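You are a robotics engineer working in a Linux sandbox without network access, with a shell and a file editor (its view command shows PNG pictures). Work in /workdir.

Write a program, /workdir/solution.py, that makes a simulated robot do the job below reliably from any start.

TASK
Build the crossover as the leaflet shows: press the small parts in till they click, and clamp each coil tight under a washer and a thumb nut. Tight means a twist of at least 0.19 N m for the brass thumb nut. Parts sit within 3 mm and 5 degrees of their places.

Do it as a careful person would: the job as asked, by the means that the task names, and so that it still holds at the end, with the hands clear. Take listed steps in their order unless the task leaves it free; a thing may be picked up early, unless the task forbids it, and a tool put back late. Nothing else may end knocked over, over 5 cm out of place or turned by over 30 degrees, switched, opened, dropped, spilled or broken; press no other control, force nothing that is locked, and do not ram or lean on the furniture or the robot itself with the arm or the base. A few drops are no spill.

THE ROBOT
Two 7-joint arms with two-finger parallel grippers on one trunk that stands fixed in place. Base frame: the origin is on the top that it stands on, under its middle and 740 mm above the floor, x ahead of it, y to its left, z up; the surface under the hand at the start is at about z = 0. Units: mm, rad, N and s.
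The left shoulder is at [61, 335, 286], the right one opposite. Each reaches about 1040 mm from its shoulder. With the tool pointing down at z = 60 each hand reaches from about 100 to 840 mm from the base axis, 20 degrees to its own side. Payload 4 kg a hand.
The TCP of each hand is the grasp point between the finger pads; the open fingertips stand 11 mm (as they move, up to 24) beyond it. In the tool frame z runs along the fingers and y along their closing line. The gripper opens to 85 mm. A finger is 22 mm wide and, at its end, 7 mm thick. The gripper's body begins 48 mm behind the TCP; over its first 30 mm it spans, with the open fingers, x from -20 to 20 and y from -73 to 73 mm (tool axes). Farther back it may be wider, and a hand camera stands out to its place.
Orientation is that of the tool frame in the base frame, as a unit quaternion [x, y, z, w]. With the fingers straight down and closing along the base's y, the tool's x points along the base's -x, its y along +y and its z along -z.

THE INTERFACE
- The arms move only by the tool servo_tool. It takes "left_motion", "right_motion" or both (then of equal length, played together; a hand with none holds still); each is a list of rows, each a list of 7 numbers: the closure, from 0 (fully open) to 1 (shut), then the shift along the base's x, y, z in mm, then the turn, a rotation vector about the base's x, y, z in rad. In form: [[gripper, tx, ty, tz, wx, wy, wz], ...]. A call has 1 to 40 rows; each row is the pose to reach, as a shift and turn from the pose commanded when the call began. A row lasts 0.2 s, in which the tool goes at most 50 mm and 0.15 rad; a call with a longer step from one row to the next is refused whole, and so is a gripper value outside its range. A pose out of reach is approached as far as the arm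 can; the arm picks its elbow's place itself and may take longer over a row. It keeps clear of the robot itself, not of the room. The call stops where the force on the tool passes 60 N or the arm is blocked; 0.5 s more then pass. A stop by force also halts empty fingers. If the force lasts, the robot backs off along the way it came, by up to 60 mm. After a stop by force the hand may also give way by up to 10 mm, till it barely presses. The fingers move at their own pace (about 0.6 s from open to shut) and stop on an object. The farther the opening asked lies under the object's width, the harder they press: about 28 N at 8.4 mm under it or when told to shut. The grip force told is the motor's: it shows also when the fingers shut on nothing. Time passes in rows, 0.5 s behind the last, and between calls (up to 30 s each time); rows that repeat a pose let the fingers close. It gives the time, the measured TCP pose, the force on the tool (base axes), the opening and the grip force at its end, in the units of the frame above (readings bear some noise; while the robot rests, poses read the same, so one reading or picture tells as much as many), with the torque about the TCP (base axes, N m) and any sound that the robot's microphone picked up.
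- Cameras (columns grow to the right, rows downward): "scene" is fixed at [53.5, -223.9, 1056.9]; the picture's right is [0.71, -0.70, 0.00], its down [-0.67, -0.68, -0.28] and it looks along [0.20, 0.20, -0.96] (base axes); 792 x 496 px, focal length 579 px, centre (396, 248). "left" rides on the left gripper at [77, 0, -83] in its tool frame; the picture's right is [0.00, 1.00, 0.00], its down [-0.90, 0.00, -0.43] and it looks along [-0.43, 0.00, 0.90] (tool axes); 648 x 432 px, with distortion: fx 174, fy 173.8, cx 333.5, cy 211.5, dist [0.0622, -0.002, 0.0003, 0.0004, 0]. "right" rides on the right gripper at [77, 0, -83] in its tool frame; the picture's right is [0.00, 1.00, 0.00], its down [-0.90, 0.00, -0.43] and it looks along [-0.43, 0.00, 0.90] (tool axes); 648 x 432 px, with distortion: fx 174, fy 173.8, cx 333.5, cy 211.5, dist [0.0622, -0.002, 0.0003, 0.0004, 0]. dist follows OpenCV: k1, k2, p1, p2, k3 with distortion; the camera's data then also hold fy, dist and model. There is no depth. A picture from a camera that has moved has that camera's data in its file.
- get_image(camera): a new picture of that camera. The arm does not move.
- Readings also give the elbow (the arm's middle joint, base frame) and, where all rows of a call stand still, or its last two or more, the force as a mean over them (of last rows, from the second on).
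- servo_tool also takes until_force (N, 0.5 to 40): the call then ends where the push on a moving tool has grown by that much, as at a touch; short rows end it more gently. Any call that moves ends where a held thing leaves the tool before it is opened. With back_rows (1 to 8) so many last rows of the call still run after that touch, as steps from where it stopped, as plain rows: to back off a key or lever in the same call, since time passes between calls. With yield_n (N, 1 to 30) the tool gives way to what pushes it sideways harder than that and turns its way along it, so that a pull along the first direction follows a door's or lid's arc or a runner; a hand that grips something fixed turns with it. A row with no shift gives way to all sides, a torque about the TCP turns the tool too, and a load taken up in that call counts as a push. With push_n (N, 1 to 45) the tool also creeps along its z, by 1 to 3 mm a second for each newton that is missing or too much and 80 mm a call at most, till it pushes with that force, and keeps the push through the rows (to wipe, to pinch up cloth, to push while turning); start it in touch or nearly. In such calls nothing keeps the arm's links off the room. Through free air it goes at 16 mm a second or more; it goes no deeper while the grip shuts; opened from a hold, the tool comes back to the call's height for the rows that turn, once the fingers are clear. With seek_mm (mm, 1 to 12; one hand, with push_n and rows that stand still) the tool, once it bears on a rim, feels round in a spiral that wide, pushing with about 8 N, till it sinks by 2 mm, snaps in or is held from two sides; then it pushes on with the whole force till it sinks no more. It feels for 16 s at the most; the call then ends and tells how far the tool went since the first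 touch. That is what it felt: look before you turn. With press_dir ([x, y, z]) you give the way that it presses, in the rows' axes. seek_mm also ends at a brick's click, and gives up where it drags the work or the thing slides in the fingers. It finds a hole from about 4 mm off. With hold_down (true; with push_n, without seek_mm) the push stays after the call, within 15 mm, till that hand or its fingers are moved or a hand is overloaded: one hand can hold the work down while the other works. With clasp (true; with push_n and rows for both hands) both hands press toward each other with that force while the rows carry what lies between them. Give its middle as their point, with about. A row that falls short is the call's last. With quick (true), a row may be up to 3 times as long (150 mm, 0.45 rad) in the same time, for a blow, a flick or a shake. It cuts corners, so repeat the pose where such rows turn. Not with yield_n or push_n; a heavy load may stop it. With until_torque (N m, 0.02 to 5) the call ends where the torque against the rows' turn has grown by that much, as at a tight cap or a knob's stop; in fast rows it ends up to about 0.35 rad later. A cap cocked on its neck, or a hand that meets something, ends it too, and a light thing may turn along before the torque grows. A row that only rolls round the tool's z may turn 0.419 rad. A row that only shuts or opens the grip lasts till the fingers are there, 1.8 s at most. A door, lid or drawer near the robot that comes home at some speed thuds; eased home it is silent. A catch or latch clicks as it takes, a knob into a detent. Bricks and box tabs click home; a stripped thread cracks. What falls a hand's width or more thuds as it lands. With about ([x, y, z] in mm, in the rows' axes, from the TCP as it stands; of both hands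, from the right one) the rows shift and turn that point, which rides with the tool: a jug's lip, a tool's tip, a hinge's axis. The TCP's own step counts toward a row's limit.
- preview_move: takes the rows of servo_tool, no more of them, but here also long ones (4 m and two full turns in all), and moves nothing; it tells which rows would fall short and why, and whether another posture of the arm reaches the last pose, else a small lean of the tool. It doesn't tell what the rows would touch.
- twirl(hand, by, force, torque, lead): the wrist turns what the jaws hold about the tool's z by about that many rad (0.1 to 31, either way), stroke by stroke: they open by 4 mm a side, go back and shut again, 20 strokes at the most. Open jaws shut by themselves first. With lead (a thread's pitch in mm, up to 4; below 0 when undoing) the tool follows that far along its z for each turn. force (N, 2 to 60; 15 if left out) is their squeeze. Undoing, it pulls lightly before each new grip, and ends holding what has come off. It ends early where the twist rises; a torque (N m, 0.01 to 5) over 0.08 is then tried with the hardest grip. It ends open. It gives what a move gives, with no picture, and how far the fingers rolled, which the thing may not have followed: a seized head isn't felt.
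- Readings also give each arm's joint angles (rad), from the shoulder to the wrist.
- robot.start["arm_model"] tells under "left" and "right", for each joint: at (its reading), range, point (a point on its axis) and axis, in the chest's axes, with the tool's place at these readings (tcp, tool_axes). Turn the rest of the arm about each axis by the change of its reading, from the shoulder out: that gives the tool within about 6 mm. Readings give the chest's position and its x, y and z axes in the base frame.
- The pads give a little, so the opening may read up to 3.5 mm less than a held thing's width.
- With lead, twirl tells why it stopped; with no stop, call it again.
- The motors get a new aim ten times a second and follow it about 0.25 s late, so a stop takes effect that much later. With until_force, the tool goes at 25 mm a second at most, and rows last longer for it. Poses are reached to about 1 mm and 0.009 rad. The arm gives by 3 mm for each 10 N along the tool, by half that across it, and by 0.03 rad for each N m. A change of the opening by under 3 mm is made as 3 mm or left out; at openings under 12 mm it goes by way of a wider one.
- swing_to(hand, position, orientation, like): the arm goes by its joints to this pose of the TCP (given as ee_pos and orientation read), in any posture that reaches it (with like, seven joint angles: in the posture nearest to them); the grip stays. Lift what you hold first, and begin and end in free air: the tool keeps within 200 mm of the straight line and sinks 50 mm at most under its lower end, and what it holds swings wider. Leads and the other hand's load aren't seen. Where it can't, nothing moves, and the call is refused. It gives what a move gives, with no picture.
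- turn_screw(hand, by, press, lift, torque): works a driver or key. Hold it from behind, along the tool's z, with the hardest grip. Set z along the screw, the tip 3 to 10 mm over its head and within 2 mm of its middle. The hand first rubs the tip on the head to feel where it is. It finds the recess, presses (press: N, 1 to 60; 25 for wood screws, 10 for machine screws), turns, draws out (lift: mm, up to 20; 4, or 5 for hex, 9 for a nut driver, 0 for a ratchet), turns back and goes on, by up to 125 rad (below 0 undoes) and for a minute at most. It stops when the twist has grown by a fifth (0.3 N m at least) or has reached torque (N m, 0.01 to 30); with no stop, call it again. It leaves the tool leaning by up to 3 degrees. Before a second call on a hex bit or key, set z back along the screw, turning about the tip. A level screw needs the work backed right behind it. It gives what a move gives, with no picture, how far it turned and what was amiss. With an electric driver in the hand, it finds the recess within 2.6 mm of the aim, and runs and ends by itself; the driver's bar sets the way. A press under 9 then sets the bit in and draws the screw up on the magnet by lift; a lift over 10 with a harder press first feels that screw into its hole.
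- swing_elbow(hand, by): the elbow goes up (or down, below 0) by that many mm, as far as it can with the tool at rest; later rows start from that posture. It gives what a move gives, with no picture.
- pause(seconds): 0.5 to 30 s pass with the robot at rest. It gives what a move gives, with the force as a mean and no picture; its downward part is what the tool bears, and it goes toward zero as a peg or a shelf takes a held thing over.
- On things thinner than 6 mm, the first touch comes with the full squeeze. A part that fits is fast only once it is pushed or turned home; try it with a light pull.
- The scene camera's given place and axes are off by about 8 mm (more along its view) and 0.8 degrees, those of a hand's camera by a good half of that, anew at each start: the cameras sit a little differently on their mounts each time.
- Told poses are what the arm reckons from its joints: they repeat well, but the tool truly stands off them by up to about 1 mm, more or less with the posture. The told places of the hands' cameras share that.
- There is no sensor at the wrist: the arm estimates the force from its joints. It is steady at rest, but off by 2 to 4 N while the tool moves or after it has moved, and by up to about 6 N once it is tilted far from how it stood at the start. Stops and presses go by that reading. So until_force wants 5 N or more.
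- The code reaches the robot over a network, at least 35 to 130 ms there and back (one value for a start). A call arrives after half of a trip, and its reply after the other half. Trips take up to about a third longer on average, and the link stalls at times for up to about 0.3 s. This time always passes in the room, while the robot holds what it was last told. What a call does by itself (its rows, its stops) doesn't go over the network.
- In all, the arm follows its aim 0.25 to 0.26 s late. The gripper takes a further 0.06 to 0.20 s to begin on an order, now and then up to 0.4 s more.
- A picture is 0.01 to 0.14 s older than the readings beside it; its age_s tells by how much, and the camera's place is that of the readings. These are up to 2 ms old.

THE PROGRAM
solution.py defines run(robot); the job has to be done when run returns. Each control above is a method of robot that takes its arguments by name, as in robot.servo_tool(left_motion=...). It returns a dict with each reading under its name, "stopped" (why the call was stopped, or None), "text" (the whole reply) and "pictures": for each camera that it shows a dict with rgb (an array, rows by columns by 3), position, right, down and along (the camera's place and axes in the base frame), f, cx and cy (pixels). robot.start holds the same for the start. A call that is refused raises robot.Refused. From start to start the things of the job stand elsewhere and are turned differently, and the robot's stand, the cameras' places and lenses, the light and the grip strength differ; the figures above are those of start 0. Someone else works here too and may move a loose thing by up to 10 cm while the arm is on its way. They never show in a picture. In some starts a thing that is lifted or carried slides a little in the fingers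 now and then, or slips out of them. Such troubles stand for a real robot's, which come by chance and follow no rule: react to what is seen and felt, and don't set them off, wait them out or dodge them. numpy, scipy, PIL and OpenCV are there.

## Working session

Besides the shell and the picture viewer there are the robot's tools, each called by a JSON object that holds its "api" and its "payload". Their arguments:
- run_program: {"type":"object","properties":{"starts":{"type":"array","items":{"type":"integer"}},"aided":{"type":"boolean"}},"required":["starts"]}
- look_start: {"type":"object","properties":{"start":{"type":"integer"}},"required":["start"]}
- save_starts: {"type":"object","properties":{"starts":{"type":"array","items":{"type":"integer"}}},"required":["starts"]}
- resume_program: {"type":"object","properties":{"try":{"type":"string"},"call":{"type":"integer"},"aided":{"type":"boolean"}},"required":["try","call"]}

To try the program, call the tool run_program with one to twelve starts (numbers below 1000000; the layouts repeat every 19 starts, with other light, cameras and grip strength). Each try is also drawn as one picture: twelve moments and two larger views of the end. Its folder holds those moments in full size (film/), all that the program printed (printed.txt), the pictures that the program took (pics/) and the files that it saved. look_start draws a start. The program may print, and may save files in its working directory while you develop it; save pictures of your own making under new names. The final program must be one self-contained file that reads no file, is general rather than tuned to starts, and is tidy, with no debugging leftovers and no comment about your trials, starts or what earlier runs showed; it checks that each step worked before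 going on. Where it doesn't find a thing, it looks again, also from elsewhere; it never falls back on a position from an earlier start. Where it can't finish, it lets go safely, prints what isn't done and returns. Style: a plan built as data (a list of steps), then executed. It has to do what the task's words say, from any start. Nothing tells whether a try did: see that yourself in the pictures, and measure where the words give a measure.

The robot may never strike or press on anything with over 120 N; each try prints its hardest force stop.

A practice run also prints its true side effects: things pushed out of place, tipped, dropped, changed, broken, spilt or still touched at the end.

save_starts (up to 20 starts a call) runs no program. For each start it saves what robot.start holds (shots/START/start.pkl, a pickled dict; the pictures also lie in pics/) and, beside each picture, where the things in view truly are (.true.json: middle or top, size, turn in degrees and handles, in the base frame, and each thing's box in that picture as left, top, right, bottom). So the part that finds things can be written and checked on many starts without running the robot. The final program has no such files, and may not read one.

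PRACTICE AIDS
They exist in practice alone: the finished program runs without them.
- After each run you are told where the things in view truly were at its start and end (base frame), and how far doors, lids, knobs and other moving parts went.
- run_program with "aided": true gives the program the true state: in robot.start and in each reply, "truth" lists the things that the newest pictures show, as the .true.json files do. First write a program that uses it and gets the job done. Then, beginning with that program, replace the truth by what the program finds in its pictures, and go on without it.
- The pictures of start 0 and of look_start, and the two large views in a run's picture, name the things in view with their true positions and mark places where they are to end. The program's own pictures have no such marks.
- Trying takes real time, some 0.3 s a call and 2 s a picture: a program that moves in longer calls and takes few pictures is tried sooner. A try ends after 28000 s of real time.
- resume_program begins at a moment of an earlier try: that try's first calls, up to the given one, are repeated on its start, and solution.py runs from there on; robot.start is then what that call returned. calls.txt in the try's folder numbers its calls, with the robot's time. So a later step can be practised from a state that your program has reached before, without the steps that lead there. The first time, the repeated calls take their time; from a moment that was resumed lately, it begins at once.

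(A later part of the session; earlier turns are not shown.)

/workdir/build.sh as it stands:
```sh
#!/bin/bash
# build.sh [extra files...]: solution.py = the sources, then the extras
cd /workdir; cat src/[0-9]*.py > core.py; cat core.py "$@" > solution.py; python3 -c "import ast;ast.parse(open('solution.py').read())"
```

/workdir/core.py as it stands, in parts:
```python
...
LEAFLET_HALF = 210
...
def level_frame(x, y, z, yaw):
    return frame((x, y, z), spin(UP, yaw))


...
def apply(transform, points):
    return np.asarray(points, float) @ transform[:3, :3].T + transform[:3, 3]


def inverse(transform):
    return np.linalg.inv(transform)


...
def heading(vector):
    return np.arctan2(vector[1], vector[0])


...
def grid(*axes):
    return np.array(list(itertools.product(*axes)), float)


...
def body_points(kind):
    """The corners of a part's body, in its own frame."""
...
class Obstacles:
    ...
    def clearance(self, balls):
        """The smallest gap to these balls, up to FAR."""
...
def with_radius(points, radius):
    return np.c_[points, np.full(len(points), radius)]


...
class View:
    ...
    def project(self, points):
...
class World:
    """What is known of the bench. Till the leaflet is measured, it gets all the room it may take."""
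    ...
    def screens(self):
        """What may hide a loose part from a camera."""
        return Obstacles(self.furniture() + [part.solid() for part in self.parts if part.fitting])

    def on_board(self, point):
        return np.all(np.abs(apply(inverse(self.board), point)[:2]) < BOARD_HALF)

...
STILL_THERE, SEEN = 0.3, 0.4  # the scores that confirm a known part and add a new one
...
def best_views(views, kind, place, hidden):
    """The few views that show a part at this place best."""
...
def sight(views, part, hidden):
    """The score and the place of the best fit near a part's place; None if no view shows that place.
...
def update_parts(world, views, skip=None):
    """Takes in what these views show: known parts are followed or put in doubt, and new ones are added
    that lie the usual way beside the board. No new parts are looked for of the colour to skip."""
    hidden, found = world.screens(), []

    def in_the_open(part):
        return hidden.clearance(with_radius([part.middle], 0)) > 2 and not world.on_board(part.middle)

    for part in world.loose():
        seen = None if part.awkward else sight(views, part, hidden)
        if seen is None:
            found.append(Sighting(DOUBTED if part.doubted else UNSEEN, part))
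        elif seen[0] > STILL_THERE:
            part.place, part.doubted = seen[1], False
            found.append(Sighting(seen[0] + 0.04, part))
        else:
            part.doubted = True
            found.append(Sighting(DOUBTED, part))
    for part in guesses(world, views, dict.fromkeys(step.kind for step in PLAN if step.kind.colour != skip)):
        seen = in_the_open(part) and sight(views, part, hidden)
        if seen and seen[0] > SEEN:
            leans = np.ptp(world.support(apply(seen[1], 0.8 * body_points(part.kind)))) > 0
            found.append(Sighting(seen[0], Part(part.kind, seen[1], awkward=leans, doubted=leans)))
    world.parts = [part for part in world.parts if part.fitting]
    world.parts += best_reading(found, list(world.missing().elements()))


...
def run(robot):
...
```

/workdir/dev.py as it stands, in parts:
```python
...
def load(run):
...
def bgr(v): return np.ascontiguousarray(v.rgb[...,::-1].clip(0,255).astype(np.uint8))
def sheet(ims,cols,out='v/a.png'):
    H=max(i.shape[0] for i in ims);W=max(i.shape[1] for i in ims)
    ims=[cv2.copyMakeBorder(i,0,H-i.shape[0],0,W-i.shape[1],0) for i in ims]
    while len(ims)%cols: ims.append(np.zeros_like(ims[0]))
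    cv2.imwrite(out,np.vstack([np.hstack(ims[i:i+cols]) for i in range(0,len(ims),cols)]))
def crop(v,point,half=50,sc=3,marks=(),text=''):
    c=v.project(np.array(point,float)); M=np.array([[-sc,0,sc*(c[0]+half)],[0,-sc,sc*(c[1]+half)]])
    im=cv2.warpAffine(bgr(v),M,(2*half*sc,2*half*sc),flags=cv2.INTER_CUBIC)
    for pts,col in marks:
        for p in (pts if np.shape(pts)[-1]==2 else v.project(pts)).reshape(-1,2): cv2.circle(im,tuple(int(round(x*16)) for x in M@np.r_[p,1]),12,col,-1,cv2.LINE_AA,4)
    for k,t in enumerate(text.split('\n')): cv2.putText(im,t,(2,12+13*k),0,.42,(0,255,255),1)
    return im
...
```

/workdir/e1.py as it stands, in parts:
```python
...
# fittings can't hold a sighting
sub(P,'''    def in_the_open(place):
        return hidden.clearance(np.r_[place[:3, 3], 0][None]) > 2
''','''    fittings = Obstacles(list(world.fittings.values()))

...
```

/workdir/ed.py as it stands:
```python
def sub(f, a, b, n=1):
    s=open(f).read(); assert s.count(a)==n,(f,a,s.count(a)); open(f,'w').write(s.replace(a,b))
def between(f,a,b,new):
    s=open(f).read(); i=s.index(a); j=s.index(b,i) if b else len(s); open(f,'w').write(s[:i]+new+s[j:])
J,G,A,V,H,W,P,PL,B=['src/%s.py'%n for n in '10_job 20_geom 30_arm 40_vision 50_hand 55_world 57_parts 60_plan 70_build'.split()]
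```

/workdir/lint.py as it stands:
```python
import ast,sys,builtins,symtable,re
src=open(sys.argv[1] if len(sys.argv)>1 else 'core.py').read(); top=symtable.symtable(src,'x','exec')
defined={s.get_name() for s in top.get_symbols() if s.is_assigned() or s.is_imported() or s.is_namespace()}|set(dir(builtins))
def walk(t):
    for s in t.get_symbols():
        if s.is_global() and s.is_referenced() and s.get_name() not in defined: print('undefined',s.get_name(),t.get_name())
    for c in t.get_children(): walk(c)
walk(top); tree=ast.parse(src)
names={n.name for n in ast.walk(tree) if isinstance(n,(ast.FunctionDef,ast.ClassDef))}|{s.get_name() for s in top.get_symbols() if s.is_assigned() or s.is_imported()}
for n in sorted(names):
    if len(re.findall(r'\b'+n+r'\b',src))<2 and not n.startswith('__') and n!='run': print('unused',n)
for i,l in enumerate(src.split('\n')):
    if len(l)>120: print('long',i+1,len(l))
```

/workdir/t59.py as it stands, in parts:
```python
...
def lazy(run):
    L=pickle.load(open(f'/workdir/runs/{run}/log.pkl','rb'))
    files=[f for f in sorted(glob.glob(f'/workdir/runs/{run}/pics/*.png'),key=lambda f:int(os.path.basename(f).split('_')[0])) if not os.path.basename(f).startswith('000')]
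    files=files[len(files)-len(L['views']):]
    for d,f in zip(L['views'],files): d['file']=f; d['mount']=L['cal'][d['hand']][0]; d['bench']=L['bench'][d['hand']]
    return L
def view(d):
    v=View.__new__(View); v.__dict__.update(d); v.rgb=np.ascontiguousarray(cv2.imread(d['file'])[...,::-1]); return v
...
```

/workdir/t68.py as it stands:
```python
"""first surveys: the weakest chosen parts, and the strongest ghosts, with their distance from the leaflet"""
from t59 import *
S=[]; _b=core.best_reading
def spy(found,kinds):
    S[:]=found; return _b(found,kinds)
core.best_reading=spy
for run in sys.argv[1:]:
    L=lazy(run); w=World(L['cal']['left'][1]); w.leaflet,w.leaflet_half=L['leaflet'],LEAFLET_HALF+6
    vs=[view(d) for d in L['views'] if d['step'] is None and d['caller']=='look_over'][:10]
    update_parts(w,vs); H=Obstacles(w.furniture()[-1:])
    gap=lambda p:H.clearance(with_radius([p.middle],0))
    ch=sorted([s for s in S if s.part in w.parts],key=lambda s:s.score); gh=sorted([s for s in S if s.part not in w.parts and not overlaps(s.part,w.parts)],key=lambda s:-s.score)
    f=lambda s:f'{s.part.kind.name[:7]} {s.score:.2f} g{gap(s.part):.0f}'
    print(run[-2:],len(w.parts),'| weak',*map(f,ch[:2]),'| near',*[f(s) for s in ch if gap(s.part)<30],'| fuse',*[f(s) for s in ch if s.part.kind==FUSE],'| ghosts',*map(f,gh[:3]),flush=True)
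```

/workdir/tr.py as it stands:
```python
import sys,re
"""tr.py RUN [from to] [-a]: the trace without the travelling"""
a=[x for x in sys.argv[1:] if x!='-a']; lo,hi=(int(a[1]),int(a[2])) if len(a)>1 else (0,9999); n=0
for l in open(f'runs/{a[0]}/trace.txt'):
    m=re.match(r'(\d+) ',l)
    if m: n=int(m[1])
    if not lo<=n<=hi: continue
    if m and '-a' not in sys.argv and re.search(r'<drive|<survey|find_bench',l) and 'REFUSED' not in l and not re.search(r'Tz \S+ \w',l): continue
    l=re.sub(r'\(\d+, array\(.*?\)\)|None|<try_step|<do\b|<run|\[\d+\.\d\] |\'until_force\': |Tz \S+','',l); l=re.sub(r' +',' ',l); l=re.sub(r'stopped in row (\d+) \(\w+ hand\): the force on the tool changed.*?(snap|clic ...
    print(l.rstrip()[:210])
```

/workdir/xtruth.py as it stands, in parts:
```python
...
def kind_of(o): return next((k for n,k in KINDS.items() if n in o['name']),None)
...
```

```bash
cd /workdir && python3 - <<'EOF'
from ed import *
sub(P,'''    def in_the_open(part):
        return hidden.clearance(with_radius([part.middle], 0)) > 2 and not world.on_board(part.middle)
''','''    def in_the_open(place):
        return hidden.clearance(with_radius([place[:3, 3]], 0)) > 2 and not world.on_board(place[:3, 3])
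''')
sub(P,'''        seen = in_the_open(part) and sight(views, part, hidden)
        if seen and seen[0] > SEEN:
''','''        seen = in_the_open(part.place) and sight(views, part, hidden)
        if seen and seen[0] > SEEN and in_the_open(seen[1]):
''')
EOF
./build.sh; cat >> t68.py <<'EOF'
    for s in gh[:2]:
        v=best_views(vs,s.part.kind,s.part.place,w.screens())[0]
        IM=globals().setdefault('IMS',[]); IM.append(crop(v,s.part.middle,50,3,[(apply(s.part.place,body_points(s.part.kind)),(255,0,255))],f'{run[-2:]} {f(s)}\n{apply(inverse(w.board),s.part.middle).round()}'))
if 'IMS' in globals(): sheet(IMS,4,'v/gh.png')
EOF
python3 t68.py 031_start63 031_start64 034_start81 034_start85 034_start88 034_start91
```

```text
63 14 | weak fuse 0.45 g60 thumb n 0.47 g60 | near | fuse fuse 0.45 g60 | ghosts resisto 0.45 g60Traceback (most recent call last):
  File "/workdir/t68.py", line 16, in <module>
    v=best_views(vs,s.part.kind,s.part.place,w.screens())[0]
      ~~~~~~~~~~~~~~~~~~~~~~~~~~~~~~~~~~~~~~~~~~~~~~~~~~~^^^
IndexError: list index out of range
```

View /workdir/v/gh.png

```text
The path /workdir/v/gh.png does not exist. Please provide a valid path.
```

```bash
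cd /workdir && sed -i 's/v=best_views(vs,s.part.kind,s.part.place,w.screens())\[0\]/v=min(vs,key=lambda v:np.linalg.norm(v.eye-s.part.middle))/' t68.py && python3 t68.py 031_start63 031_start64 034_start81 034_start85 034_start88 034_start91
```

```text
63 14 | weak fuse 0.45 g60 thumb n 0.47 g60 | near | fuse fuse 0.45 g60 | ghosts resisto 0.45 g60
64 14 | weak fuse 0.52 g60 resisto 0.58 g60 | near | fuse fuse 0.52 g60 | ghosts resisto 0.42 g60
81 14 | weak fuse 0.53 g60 thumb n 0.63 g60 | near | fuse fuse 0.53 g60 | ghosts fuse 0.48 g60
85 14 | weak fuse 0.52 g30 thumb n 0.56 g60 | near | fuse fuse 0.52 g30 | ghosts
88 14 | weak fuse 0.47 g60 thumb n 0.55 g60 | near | fuse fuse 0.47 g60 | ghosts
91 14 | weak red cap 0.46 g60 fuse 0.56 g60 | near | fuse fuse 0.56 g60 | ghosts
```

View /workdir/v/gh.png

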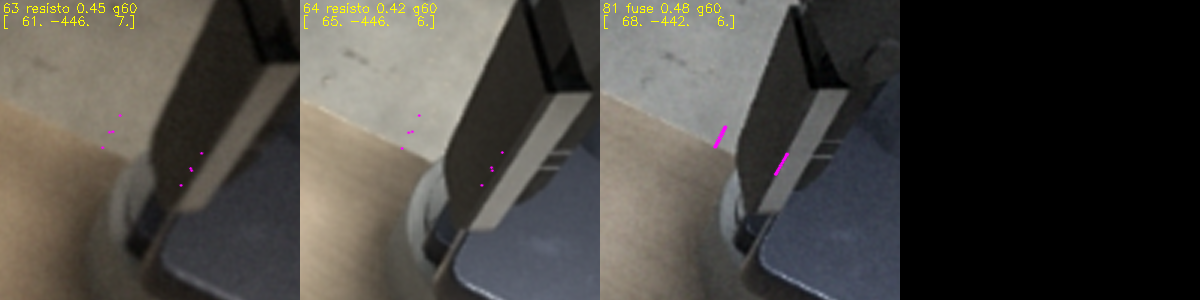

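```bash
cd /workdir && grep -n "ROBOT_SOLIDS =" -B2 -A4 src/*.py; python3 - <<'EOF'
from t59 import *
for run,p in (('031_start63',(61,-446,7)),('031_start64',(65,-446,6)),('034_start81',(68,-442,6))):
    L=lazy(run); B=L['cal']['left'][1]; P=apply(B,np.array(p,float)); print(P, B[:3,3], heading(B[:3,1]))
w=World(B); w.leaflet,w.leaflet_half=L['leaflet'],LEAFLET_HALF+6
vs=[view(d) for d in L['views'] if d['step'] is None and d['caller']=='look_over'][:10]
ims=[]
for v in sorted(vs,key=lambda v:np.linalg.norm(v.eye-P))[:2]:
    im=bgr(v); cv2.circle(im,tuple(int(x) for x in v.project(P)),10,(255,0,255),1); ims.append(im)
sheet(ims,2,'v/gh.png')
import json
xs=[]
for f in glob.glob('shots/*/pics/*scene.true.json'):
    t=json.load(open(f)); t=t['things'] if isinstance(t,dict) else t
    xs+=[(o['centre'][0],o['centre'][1]) for o in t if kind_of(o)]
xs=np.array(xs); print(len(xs), xs[np.argsort(xs[:,0])[:8]])
EOF
```

```text
src/30_arm.py-5-CAMERA_MOUNT = frame((77, 0, -83), spin((0, -1, 0), 0.445) @ spin(UP, np.pi / 2))
src/30_arm.py-6-SHOULDERS = [column_solid(60, 330, 48, 340), column_solid(60, -330, 48, 340)]
src/30_arm.py:7:ROBOT_SOLIDS = [column_solid(0, 0, 49, 70), box_solid(-130, 70, -29, 29, 93, 68), column_solid(-25, 0, 22, 1200),
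src/30_arm.py-8-                *SHOULDERS]
src/30_arm.py-9-
src/30_arm.py-10-
src/30_arm.py-11-def fingertip(opening):
[-55.9  -42.87   6.82] [389.8   20.25  -0.18] 0.004745474281606198
[-56.28 -44.85   6.49] [389.7   20.33   0.49] 0.00040638031431810797
[-51.49 -50.6    5.77] [390.2   19.36  -0.23] 0.004452007146917192
262 [[  76. -130.]
 [  78.  -71.]
 [  78.  -23.]
 [  93.   42.]
 [  94.   65.]
 [ 106.  -62.]
 [ 109.  227.]
 [ 112.  150.]]
```

View /workdir/v/gh.png

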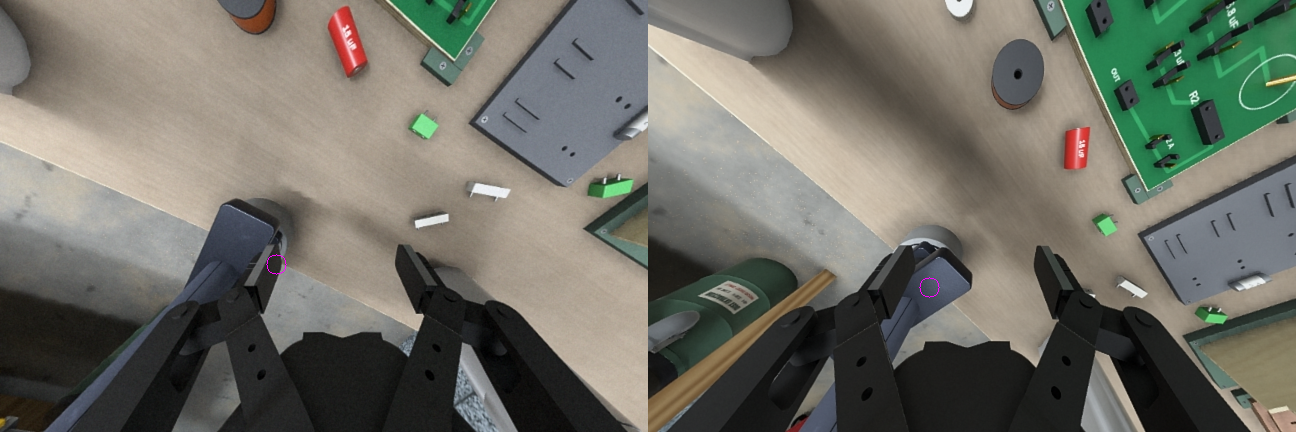

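```bash
cd /workdir && grep -n "WORK_AREA" src/*.py; python3 - <<'EOF'
from t59 import *
import json
xs=[]
for f in sorted(glob.glob('shots/*/pics/*scene.true.json')):
    t=json.load(open(f)); t=t['things'] if isinstance(t,dict) else t
    b=[o for o in t if 'board' in o['name']][0]; B=level_frame(*b['centre'][:2],0,np.radians(b['yaw']))
    xs+=[apply(inverse(B),np.array(o['centre']))[:2] for o in t if kind_of(o)]
    print(apply(inverse(B),np.zeros(3))[:2].round(), b['yaw'],end='; ')
xs=np.array(xs); print(xs.min(0),xs.max(0))
ims=[]
for run in ('034_start81','034_start88','034_start84','034_start90'):
    L=lazy(run); B=L['cal']['left'][1]
    vs=[view(d) for d in L['views'] if d['step'] is None and d['caller']=='look_over'][:10]
    P=apply(B,np.array([0,-420.,0])); v=min(vs,key=lambda v:np.linalg.norm(v.eye-P)); im=bgr(v)
    for Y,c in ((-400,(0,255,0)),(-425,(255,0,255)),(-520,(0,0,255))):
        for p in v.project(apply(B,grid(np.arange(-500,500,20.),[Y],[0]))): cv2.circle(im,tuple(int(x) for x in p),1,c,-1)
    ims.append(im)
sheet(ims,2,'v/gh.png')
EOF
```

```text
src/10_job.py:61:WORK_AREA = (-540, 590, -520, 345)
src/55_world.py:85:        points = plan_points(self.board, WORK_AREA[:2], WORK_AREA[2:], 0, step)
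[  20. -390.] -90.0; [-390.  436.] 0.0; [ -30. -340.] -90.0; [-340.  386.] 0.0; [-190.  636.] 45.0; [  20. -340.] -90.0; [-390.  336.] 0.0; [-390.  386.] 0.0; [-340.  486.] 0.0; [-340.  386.] 0.0; [  20. -390.] -90.0; [-390.  336.] 0.0; [  70. -340.] -90.0; [  20. -390.] -90.0; [-390.  436.] 0.0; [-390.  436.] 0.0; [-390.  436.] 0.0; [  20. -340.] -90.0; [-340.  386.] 0.0; [-385. -259.] [414. 845.]
```

View /workdir/v/gh.png

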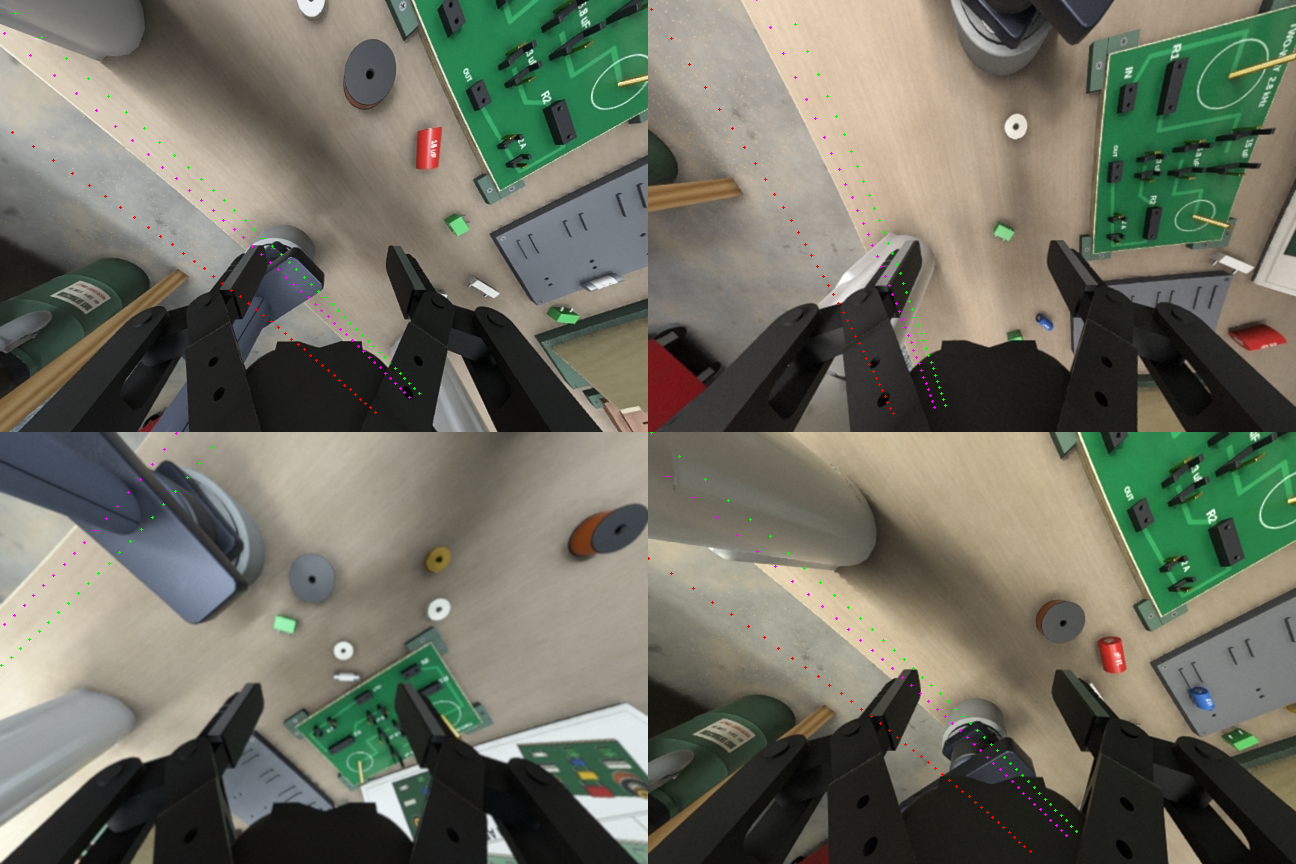

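```bash
cd /workdir && python3 - <<'EOF'
from ed import *
sub(J,'WORK_AREA = (-540, 590, -520, 345)','WORK_AREA = (-540, 590, -425, 345)')
EOF
./build.sh; sed -i '/^    for s in gh\[:2\]/,$d' t68.py
(python3 t68.py $(cd runs; ls -d 031_*) > o0.txt 2>&1 & python3 t68.py $(cd runs; ls -d 034_*) > o1.txt 2>&1; wait; cat o0.txt o1.txt) | sed 's/| near//'
```

```text
54 14 | weak fuse 0.50 g60 termina 0.53 g60  | fuse fuse 0.50 g60 | ghosts
55 14 | weak fuse 0.50 g60 thumb n 0.58 g60  | fuse fuse 0.50 g60 | ghosts
56 14 | weak fuse 0.55 g60 resisto 0.57 g60  | fuse fuse 0.55 g60 | ghosts
57 14 | weak fuse 0.53 g60 thumb n 0.57 g58  | fuse fuse 0.53 g60 | ghosts
58 14 | weak fuse 0.57 g60 thumb n 0.59 g60  | fuse fuse 0.57 g60 | ghosts
59 14 | weak thumb n 0.60 g60 fuse 0.60 g60  | fuse fuse 0.60 g60 | ghosts
60 14 | weak fuse 0.56 g34 thumb n 0.58 g60  | fuse fuse 0.56 g34 | ghosts
61 14 | weak fuse 0.56 g60 thumb n 0.63 g60  | fuse fuse 0.56 g60 | ghosts
62 14 | weak thumb n 0.47 g60 thumb n 0.48 g60  | fuse fuse 0.52 g60 | ghosts
63 14 | weak fuse 0.45 g60 thumb n 0.47 g60  | fuse fuse 0.45 g60 | ghosts
64 14 | weak fuse 0.52 g60 resisto 0.58 g60  | fuse fuse 0.52 g60 | ghosts
65 14 | weak termina 0.55 g60 fuse 0.55 g60  | fuse fuse 0.55 g60 | ghosts
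80 14 | weak thumb n 0.52 g60 small c 0.54 g60  | fuse fuse 0.54 g60 | ghosts
81 14 | weak fuse 0.53 g60 thumb n 0.63 g60  | fuse fuse 0.53 g60 | ghosts
82 14 | weak fuse 0.59 g60 thumb n 0.60 g60  | fuse fuse 0.59 g60 | ghosts
83 14 | weak fuse 0.49 g60 washer 0.51 g60  | fuse fuse 0.49 g60 | ghosts
84 14 | weak thumb n 0.44 g60 fuse 0.46 g60  | fuse fuse 0.46 g60 | ghosts
85 14 | weak fuse 0.52 g30 thumb n 0.56 g60  | fuse fuse 0.52 g30 | ghosts
86 14 | weak fuse 0.53 g60 resisto 0.57 g60  | fuse fuse 0.53 g60 | ghosts
87 14 | weak fuse 0.54 g60 thumb n 0.57 g60  | fuse fuse 0.54 g60 | ghosts
88 14 | weak fuse 0.47 g60 thumb n 0.55 g60  | fuse fuse 0.47 g60 | ghosts
89 14 | weak fuse 0.49 g60 thumb n 0.54 g60  | fuse fuse 0.49 g60 | ghosts
90 14 | weak thumb n 0.56 g60 thumb n 0.60 g60  | fuse fuse 0.60 g60 | ghosts
91 14 | weak red cap 0.46 g60 fuse 0.56 g60  | fuse fuse 0.56 g60 | ghosts
```

```bash
cd /workdir && python3 - <<'EOF'
import re,subprocess
t=subprocess.run('python3 tr.py 034_start83'.split(),capture_output=True,text=True).stdout
b=t[t.index('-- 4 '):t.index('-- 5 ')]
L=b.split('\n'); i=next(k for k,l in enumerate(L) if 'TROUBLE' in l)
print('\n'.join(l[:190] for l in L[max(0,i-14):i+26]))
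EOF
grep -h REFUSED runs/03[14]*/trace.txt | cut -c1-260 | sed 's/^[0-9]* //' | sort | uniq -c | sort -rn | head
```

```text
-- 4 resistor t=277 view 32 call 146
147 278.8 l rise<free_hands -> [385.9 100. 104.7 -3.14 0.66 -0. ] j7 -0.3 w 57.1 F [1.9, 1.2, 1.8]
 pick left at [ 175. -316. 6.] yaw/tilt [-2.78 0.3 ] w 13 gap 7.0 rank 4.7 rest [ 180. -300.]
 UPDATE 1 0.6s 201MB []
152 287.6 l go<pick<make_move -> [ 177.8 -315.1 56.1 -2.79 0.3 0. ] j7 -1.5 w 27.2 F [2.3, -0.7, 2.5]
153 289.6 l feel_to<pick {10} -> [ 177.5 -315.4 28.1 -2.79 0.3 0. ] j7 -1.4 w 27.2 F [2.6, -0.7, 3.6]
154 290.6 l set_opening<grips<pick -> [ 177.6 -315.4 28.3 -2.79 0.3 0. ] j7 -1.4 w 12.9 F [2.8, -0.9, 4.0]
155 292.0 l rise<pick<make_move -> [ 177.3 -315.4 63.7 -2.79 0.3 0. ] j7 -1.5 w 12.9 F [1.3, 1.0, 1.4]
TROUBLE swing_to was refused: it found no way there; nothing moved
158 swing_to REFUSED swing_to was refused: it found no way there; nothing moved
TROUBLE the left hand fell short
174 328.0 l feel_to<lay_down<free_hands {8} -> [ 183.4 -300.1 28.2 3.14 0.31 0. ] j7 -1.1 w 12.9 F [0.7, 0.0, 5.9]
175 329.2 l set_opening<let_go<lay_down<free_hands -> [ 183.4 -300.1 28.1 3.14 0.31 0. ] j7 -1.1 w 22.1 F [0.7, 0.0, 5.1]
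176 330.6 l rise<lay_down<free_hands -> [ 183.6 -300. 65. 3.14 0.31 0. ] j7 -1.1 w 22.1 F [2.1, 1.1, 0.4]
182 350.2 r set_opening<look_over<look_round<searches -> [ 234.8 -259.8 134.6 0.65 -0.1 0. ] j7 -2.9 w 85.1 F [-0.1, 0.5, 0.2]
 UPDATE 4 1.1s 201MB [] {'resistor': 1}
 LEADS resistor [[320.0, -210.0, 5.0]] 4s
 INSPECT resistor 4 1.23 awk [ 320. -210. 4.] [ 0. 1. -0.] 2s
 pick left at [ 180. -300. 5.] yaw/tilt [-1.57 0.3 ] w 48 gap 7.0 rank 2.6 rest [ 220. -260.]
 UPDATE 1 0.8s 201MB []
197 404.1 l go<pick<make_move -> [ 179.5 -297.2 56.7 -1.57 0.3 0. ] j7 -2.8 w 61.9 F [1.1, -0.2, 0.6]
198 406.1 l feel_to<pick {10} -> [ 180.1 -296.9 28.5 -1.57 0.3 0. ] j7 -2.7 w 61.9 F [2.5, -0.3, 0.6]
199 407.5 l set_opening<grips<pick -> [ 180.1 -297. 28.8 -1.57 0.3 0. ] j7 -2.7 w 0.0 F [2.6, -0.4, 0.6]
200 408.9 l set_opening<pick<make_move -> [ 180.1 -296.9 28.7 -1.57 0.3 0. ] j7 -2.7 w 61.6 F [2.5, -0.3, 0.5]
TROUBLE the fingers didn't get the resistor squarely
201 410.9 l rise<free_hands -> [ 179.6 -296.7 105.5 -1.57 0.3 0. ] j7 -2.8 w 61.6 F [1.2, -1.1, 0.2]
 UPDATE 4 1.1s 201MB [] {'resistor': 1}
 LEADS resistor [[267.0, -161.0, 6.0]] 4s
 INSPECT resistor 5 1.29 [ 268. -161. 6.] [ 0. -1. 0.] 2s
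 pick left at [ 229. -248. 6.] yaw/tilt [-1.67 0. ] w 48 gap 5.5 rank 4.9 rest [ 220. -220.]
 UPDATE 1 0.8s 225MB []
232 509.2 l go<pick<make_move -> [ 228.1 -247.7 50.9 -1.68 -0. 0. ] j7 -2.7 w 61.6 F [0.2, 0.1, 1.8]
233 511.2 l feel_to<pick {10} -> [ 228.2 -247.4 22.7 -1.68 -0. 0. ] j7 -2.7 w 61.6 F [0.5, -1.0, 1.7]
234 512.7 l set_opening<grips<pick -> [ 228.1 -247.3 22.5 -1.68 -0. 0. ] j7 -2.7 w 47.9 F [0.4, -1.3, 1.8]
     13 swing_to REFUSED swing_to was refused: it found no way there; nothing moved
```

```bash
cd /workdir && python3 tr.py 034_start83 155 176 -a | cut -c1-200; grep -B1 -A9 REFUSED runs/03[14]*/trace.txt | grep -c "fell short"; grep -c REFUSED runs/03[14]*/trace.txt | grep -v :0; grep -h TROUBLE runs/03[14]*/trace.txt | sort | uniq -c | sort -rn | cut -c1-150
```

```text
155 292.0 l rise<pick<make_move -> [ 177.3 -315.4 63.7 -2.79 0.3 0. ] j7 -1.5 w 12.9 F [1.3, 1.0, 1.4]
156 293.2 l go<drive<carry<lay_down -> [ 176.9 -315.9 100.5 -2.79 0.3 0. ] j7 -1.5 w 12.9 F [0.4, 0.1, 2.6]
157 299.9 l swing<drive<carry<lay_down<make_move -> [143.7 -40.5 168.6 1.23 0. 0.01] j7 0.6 w 12.9 F [2.9, 0.3, 0.8]
TROUBLE swing_to was refused: it found no way there; nothing moved
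158 swing_to REFUSED swing_to was refused: it found no way there; nothing moved
159 301.2 l go<swing<drive<carry -> [154.3 -85.7 159.9 0.85 -0.01 -0.05] j7 0.9 w 12.9 F [0.8, 0.5, 0.0]
160 302.6 l go<swing<drive<carry -> [ 163.5 -129.5 150.7 0.47 0.01 -0.1 ] j7 1.2 w 12.9 F [0.7, 1.0, 0.9]
161 303.8 l go<swing<drive<carry -> [ 169.7 -173.4 138.9 0.09 0.07 -0.13] j7 1.4 w 12.9 F [-0.1, 0.0, 1.5]
162 305.3 l go<swing<drive<carry -> [ 174.6 -215.9 127. -0.3 0.16 -0.13] j7 1.7 w 12.9 F [1.0, 1.5, -0.1]
163 306.7 l go<swing<drive<carry -> [ 176.3 -256.9 112.6 -0.67 0.24 -0.09] j7 2.0 w 12.9 F [1.4, -0.8, 2.3]
164 307.6 l go<swing<drive<carry -> [ 177.2 -257.8 114.6 -0.68 0.24 -0.09] j7 2.0 w 12.9 F [1.7, -0.9, 1.4]
165 308.8 l go<swing<drive<carry -> [ 178.6 -294.5 103. -1.02 0.3 -0.01] j7 2.3 w 12.9 F [3.1, -0.9, 0.8] {'left hand out of reach, approached as far as the arm can': "row 3 (row 3: the arm would meet
166 309.6 l go<swing<drive<carry -> [ 178.6 -294.3 102.6 -1.02 0.3 -0.01] j7 2.3 w 12.9 F [2.8, -1.3, -0.1] {'left hand out of reach, approached as far as the arm can': "row 1 (row 1: the arm would me
167 310.5 l go<swing<drive<carry -> [ 178.6 -294.2 102.6 -1.02 0.3 -0.01] j7 2.3 w 12.9 F [2.8, -1.4, -0.1] {'left hand out of reach, approached as far as the arm can': "row 1 (row 1: the arm would me
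168 311.3 l go<drive<carry<lay_down -> [ 178.6 -294.2 102.6 -1.02 0.3 -0.01] j7 2.3 w 12.9 F [2.7, -1.3, -0.1] {'left hand out of reach, approached as far as the arm can': "row 1 (row 1: the arm would
169 312.1 l go<drive<carry<lay_down -> [ 178.6 -294.2 102.6 -1.02 0.3 -0.01] j7 2.3 w 12.9 F [2.7, -1.3, -0.1] {'left hand out of reach, approached as far as the arm can': "row 1 (row 1: the arm would
170 312.9 l go<drive<carry<lay_down -> [ 178.6 -294.2 102.6 -1.02 0.3 -0.01] j7 2.3 w 12.9 F [2.7, -1.3, -0.2] {'left hand out of reach, approached as far as the arm can': "row 1 (row 1: the arm would
TROUBLE the left hand fell short
171 318.7 l swing<drive<carry<lay_down<free_hands -> [189.5 -28. 169.2 1.36 0.01 0. ] j7 0.6 w 12.9 F [2.4, -1.7, 0.7]
172 324.4 l swing<drive<carry<lay_down<free_hands -> [ 183.3 -300.6 100.5 -3.14 0.31 0. ] j7 -1.2 w 12.9 F [1.3, 2.6, 2.9]
173 325.4 l go<drive<carry<lay_down -> [ 183.7 -299.9 64. -3.14 0.31 0. ] j7 -1.1 w 12.9 F [1.7, 0.5, 0.8]
174 328.0 l feel_to<lay_down<free_hands {8} -> [ 183.4 -300.1 28.2 3.14 0.31 0. ] j7 -1.1 w 12.9 F [0.7, 0.0, 5.9]
175 329.2 l set_opening<let_go<lay_down<free_hands -> [ 183.4 -300.1 28.1 3.14 0.31 0. ] j7 -1.1 w 22.1 F [0.7, 0.0, 5.1]
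176 330.6 l rise<lay_down<free_hands -> [ 183.6 -300. 65. 3.14 0.31 0. ] j7 -1.1 w 22.1 F [2.1, 1.1, 0.4]
0
runs/031_start58/trace.txt:1
runs/031_start60/trace.txt:1
runs/031_start62/trace.txt:2
runs/031_start63/trace.txt:2
runs/031_start64/trace.txt:1
runs/034_start81/trace.txt:2
runs/034_start83/trace.txt:1
runs/034_start84/trace.txt:1
runs/034_start87/trace.txt:2
     13 TROUBLE swing_to was refused: it found no way there; nothing moved
      8 TROUBLE the resistor doesn't find its way in
      5 TROUBLE there is no safe way to take the terminal plug
      4 TROUBLE the fingers didn't get the terminal plug squarely
      3 TROUBLE the yellow capacitor slipped out of the fingers
      3 TROUBLE the terminal plug slipped out of the fingers
      3 TROUBLE the fuse doesn't click in
      2 TROUBLE the small coil slipped out of the fingers
      2 TROUBLE the left hand fell short
      1 TROUBLE there is no way to bring the resistor to R1
      1 TROUBLE the fingers didn't get the resistor squarely
      1 TROUBLE the fingers didn't get the fuse squarely
      1 TROUBLE the blue capacitor slipped out of the fingers
```

```bash
cd /workdir && ./build.sh && python3 lint.py; awk 'length>120' solution.py | wc -l; wc -l solution.py; grep -n "pickle\|open(\|truth\|import " solution.py; cat fk.sh; cat t55.py | head -30
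```

```text
0
2048 solution.py
6:import functools
7:import itertools
8:from collections import Counter, namedtuple
10:import cv2
11:import numpy as np
12:from scipy.optimize import least_squares, linear_sum_assignment
13:from scipy.spatial.distance import cdist
14:from scipy.spatial.transform import Rotation
1124:    def in_the_open(place):
1138:        seen = in_the_open(part.place) and sight(views, part, hidden)
1139:        if seen and seen[0] > SEEN and in_the_open(seen[1]):
export OPENBLAS_NUM_THREADS=1; cd /workdir; ./build.sh
timeout 560 python3 fake.py $1 0 1 2 3 4 5 6 7 8 9 > v/f1.txt 2>&1 &
timeout 560 python3 fake.py $1 10 11 12 13 14 15 16 17 18 > v/f2.txt 2>&1; wait; cat v/f1.txt v/f2.txt | uniq | cut -c1-420
import os,runpy
from t34 import *
b0,h=builder('030_start44',([],85),143); L,vs=load('030_start44'); os.chdir('/tmp')
S=runpy.run_path('/workdir/solution.py'); S=S['Builder'].search.__globals__
r=R(); r.start=b0.rig.readings; b=S['Builder'](r); b.world=S['World'](b0.world.board); b.world.leaflet,b.world.leaflet_half=b0.world.leaflet,b0.world.leaflet_half; b.planner=S['Planner'](b.rig,b.world)
for x in b.rig.hands: b.choose_berth(x); x.mount,x.board=L['cal'][x.name]
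for q in b0.world.parts:
    p=S['Part'](q.kind,q.place); p.fitting=q.fitting; p.doubted=q.kind==LARGE_COIL; b.world.parts.append(p)
V=[v for v in vs[143:175] if v.caller=='look_over']
def look_over(hand,point,height=250,turn=0): return min(V,key=lambda v:np.linalg.norm((v.eye-point)[:2]))
b.look_over=look_over
b.search(LARGE_COIL); print([(p.middle,p.awkward) for p in b.world.loose(LARGE_COIL)]); m=b.choose_move(PLAN[8]); print(m.grasp.gap)
print(open('trace.txt').read())
```

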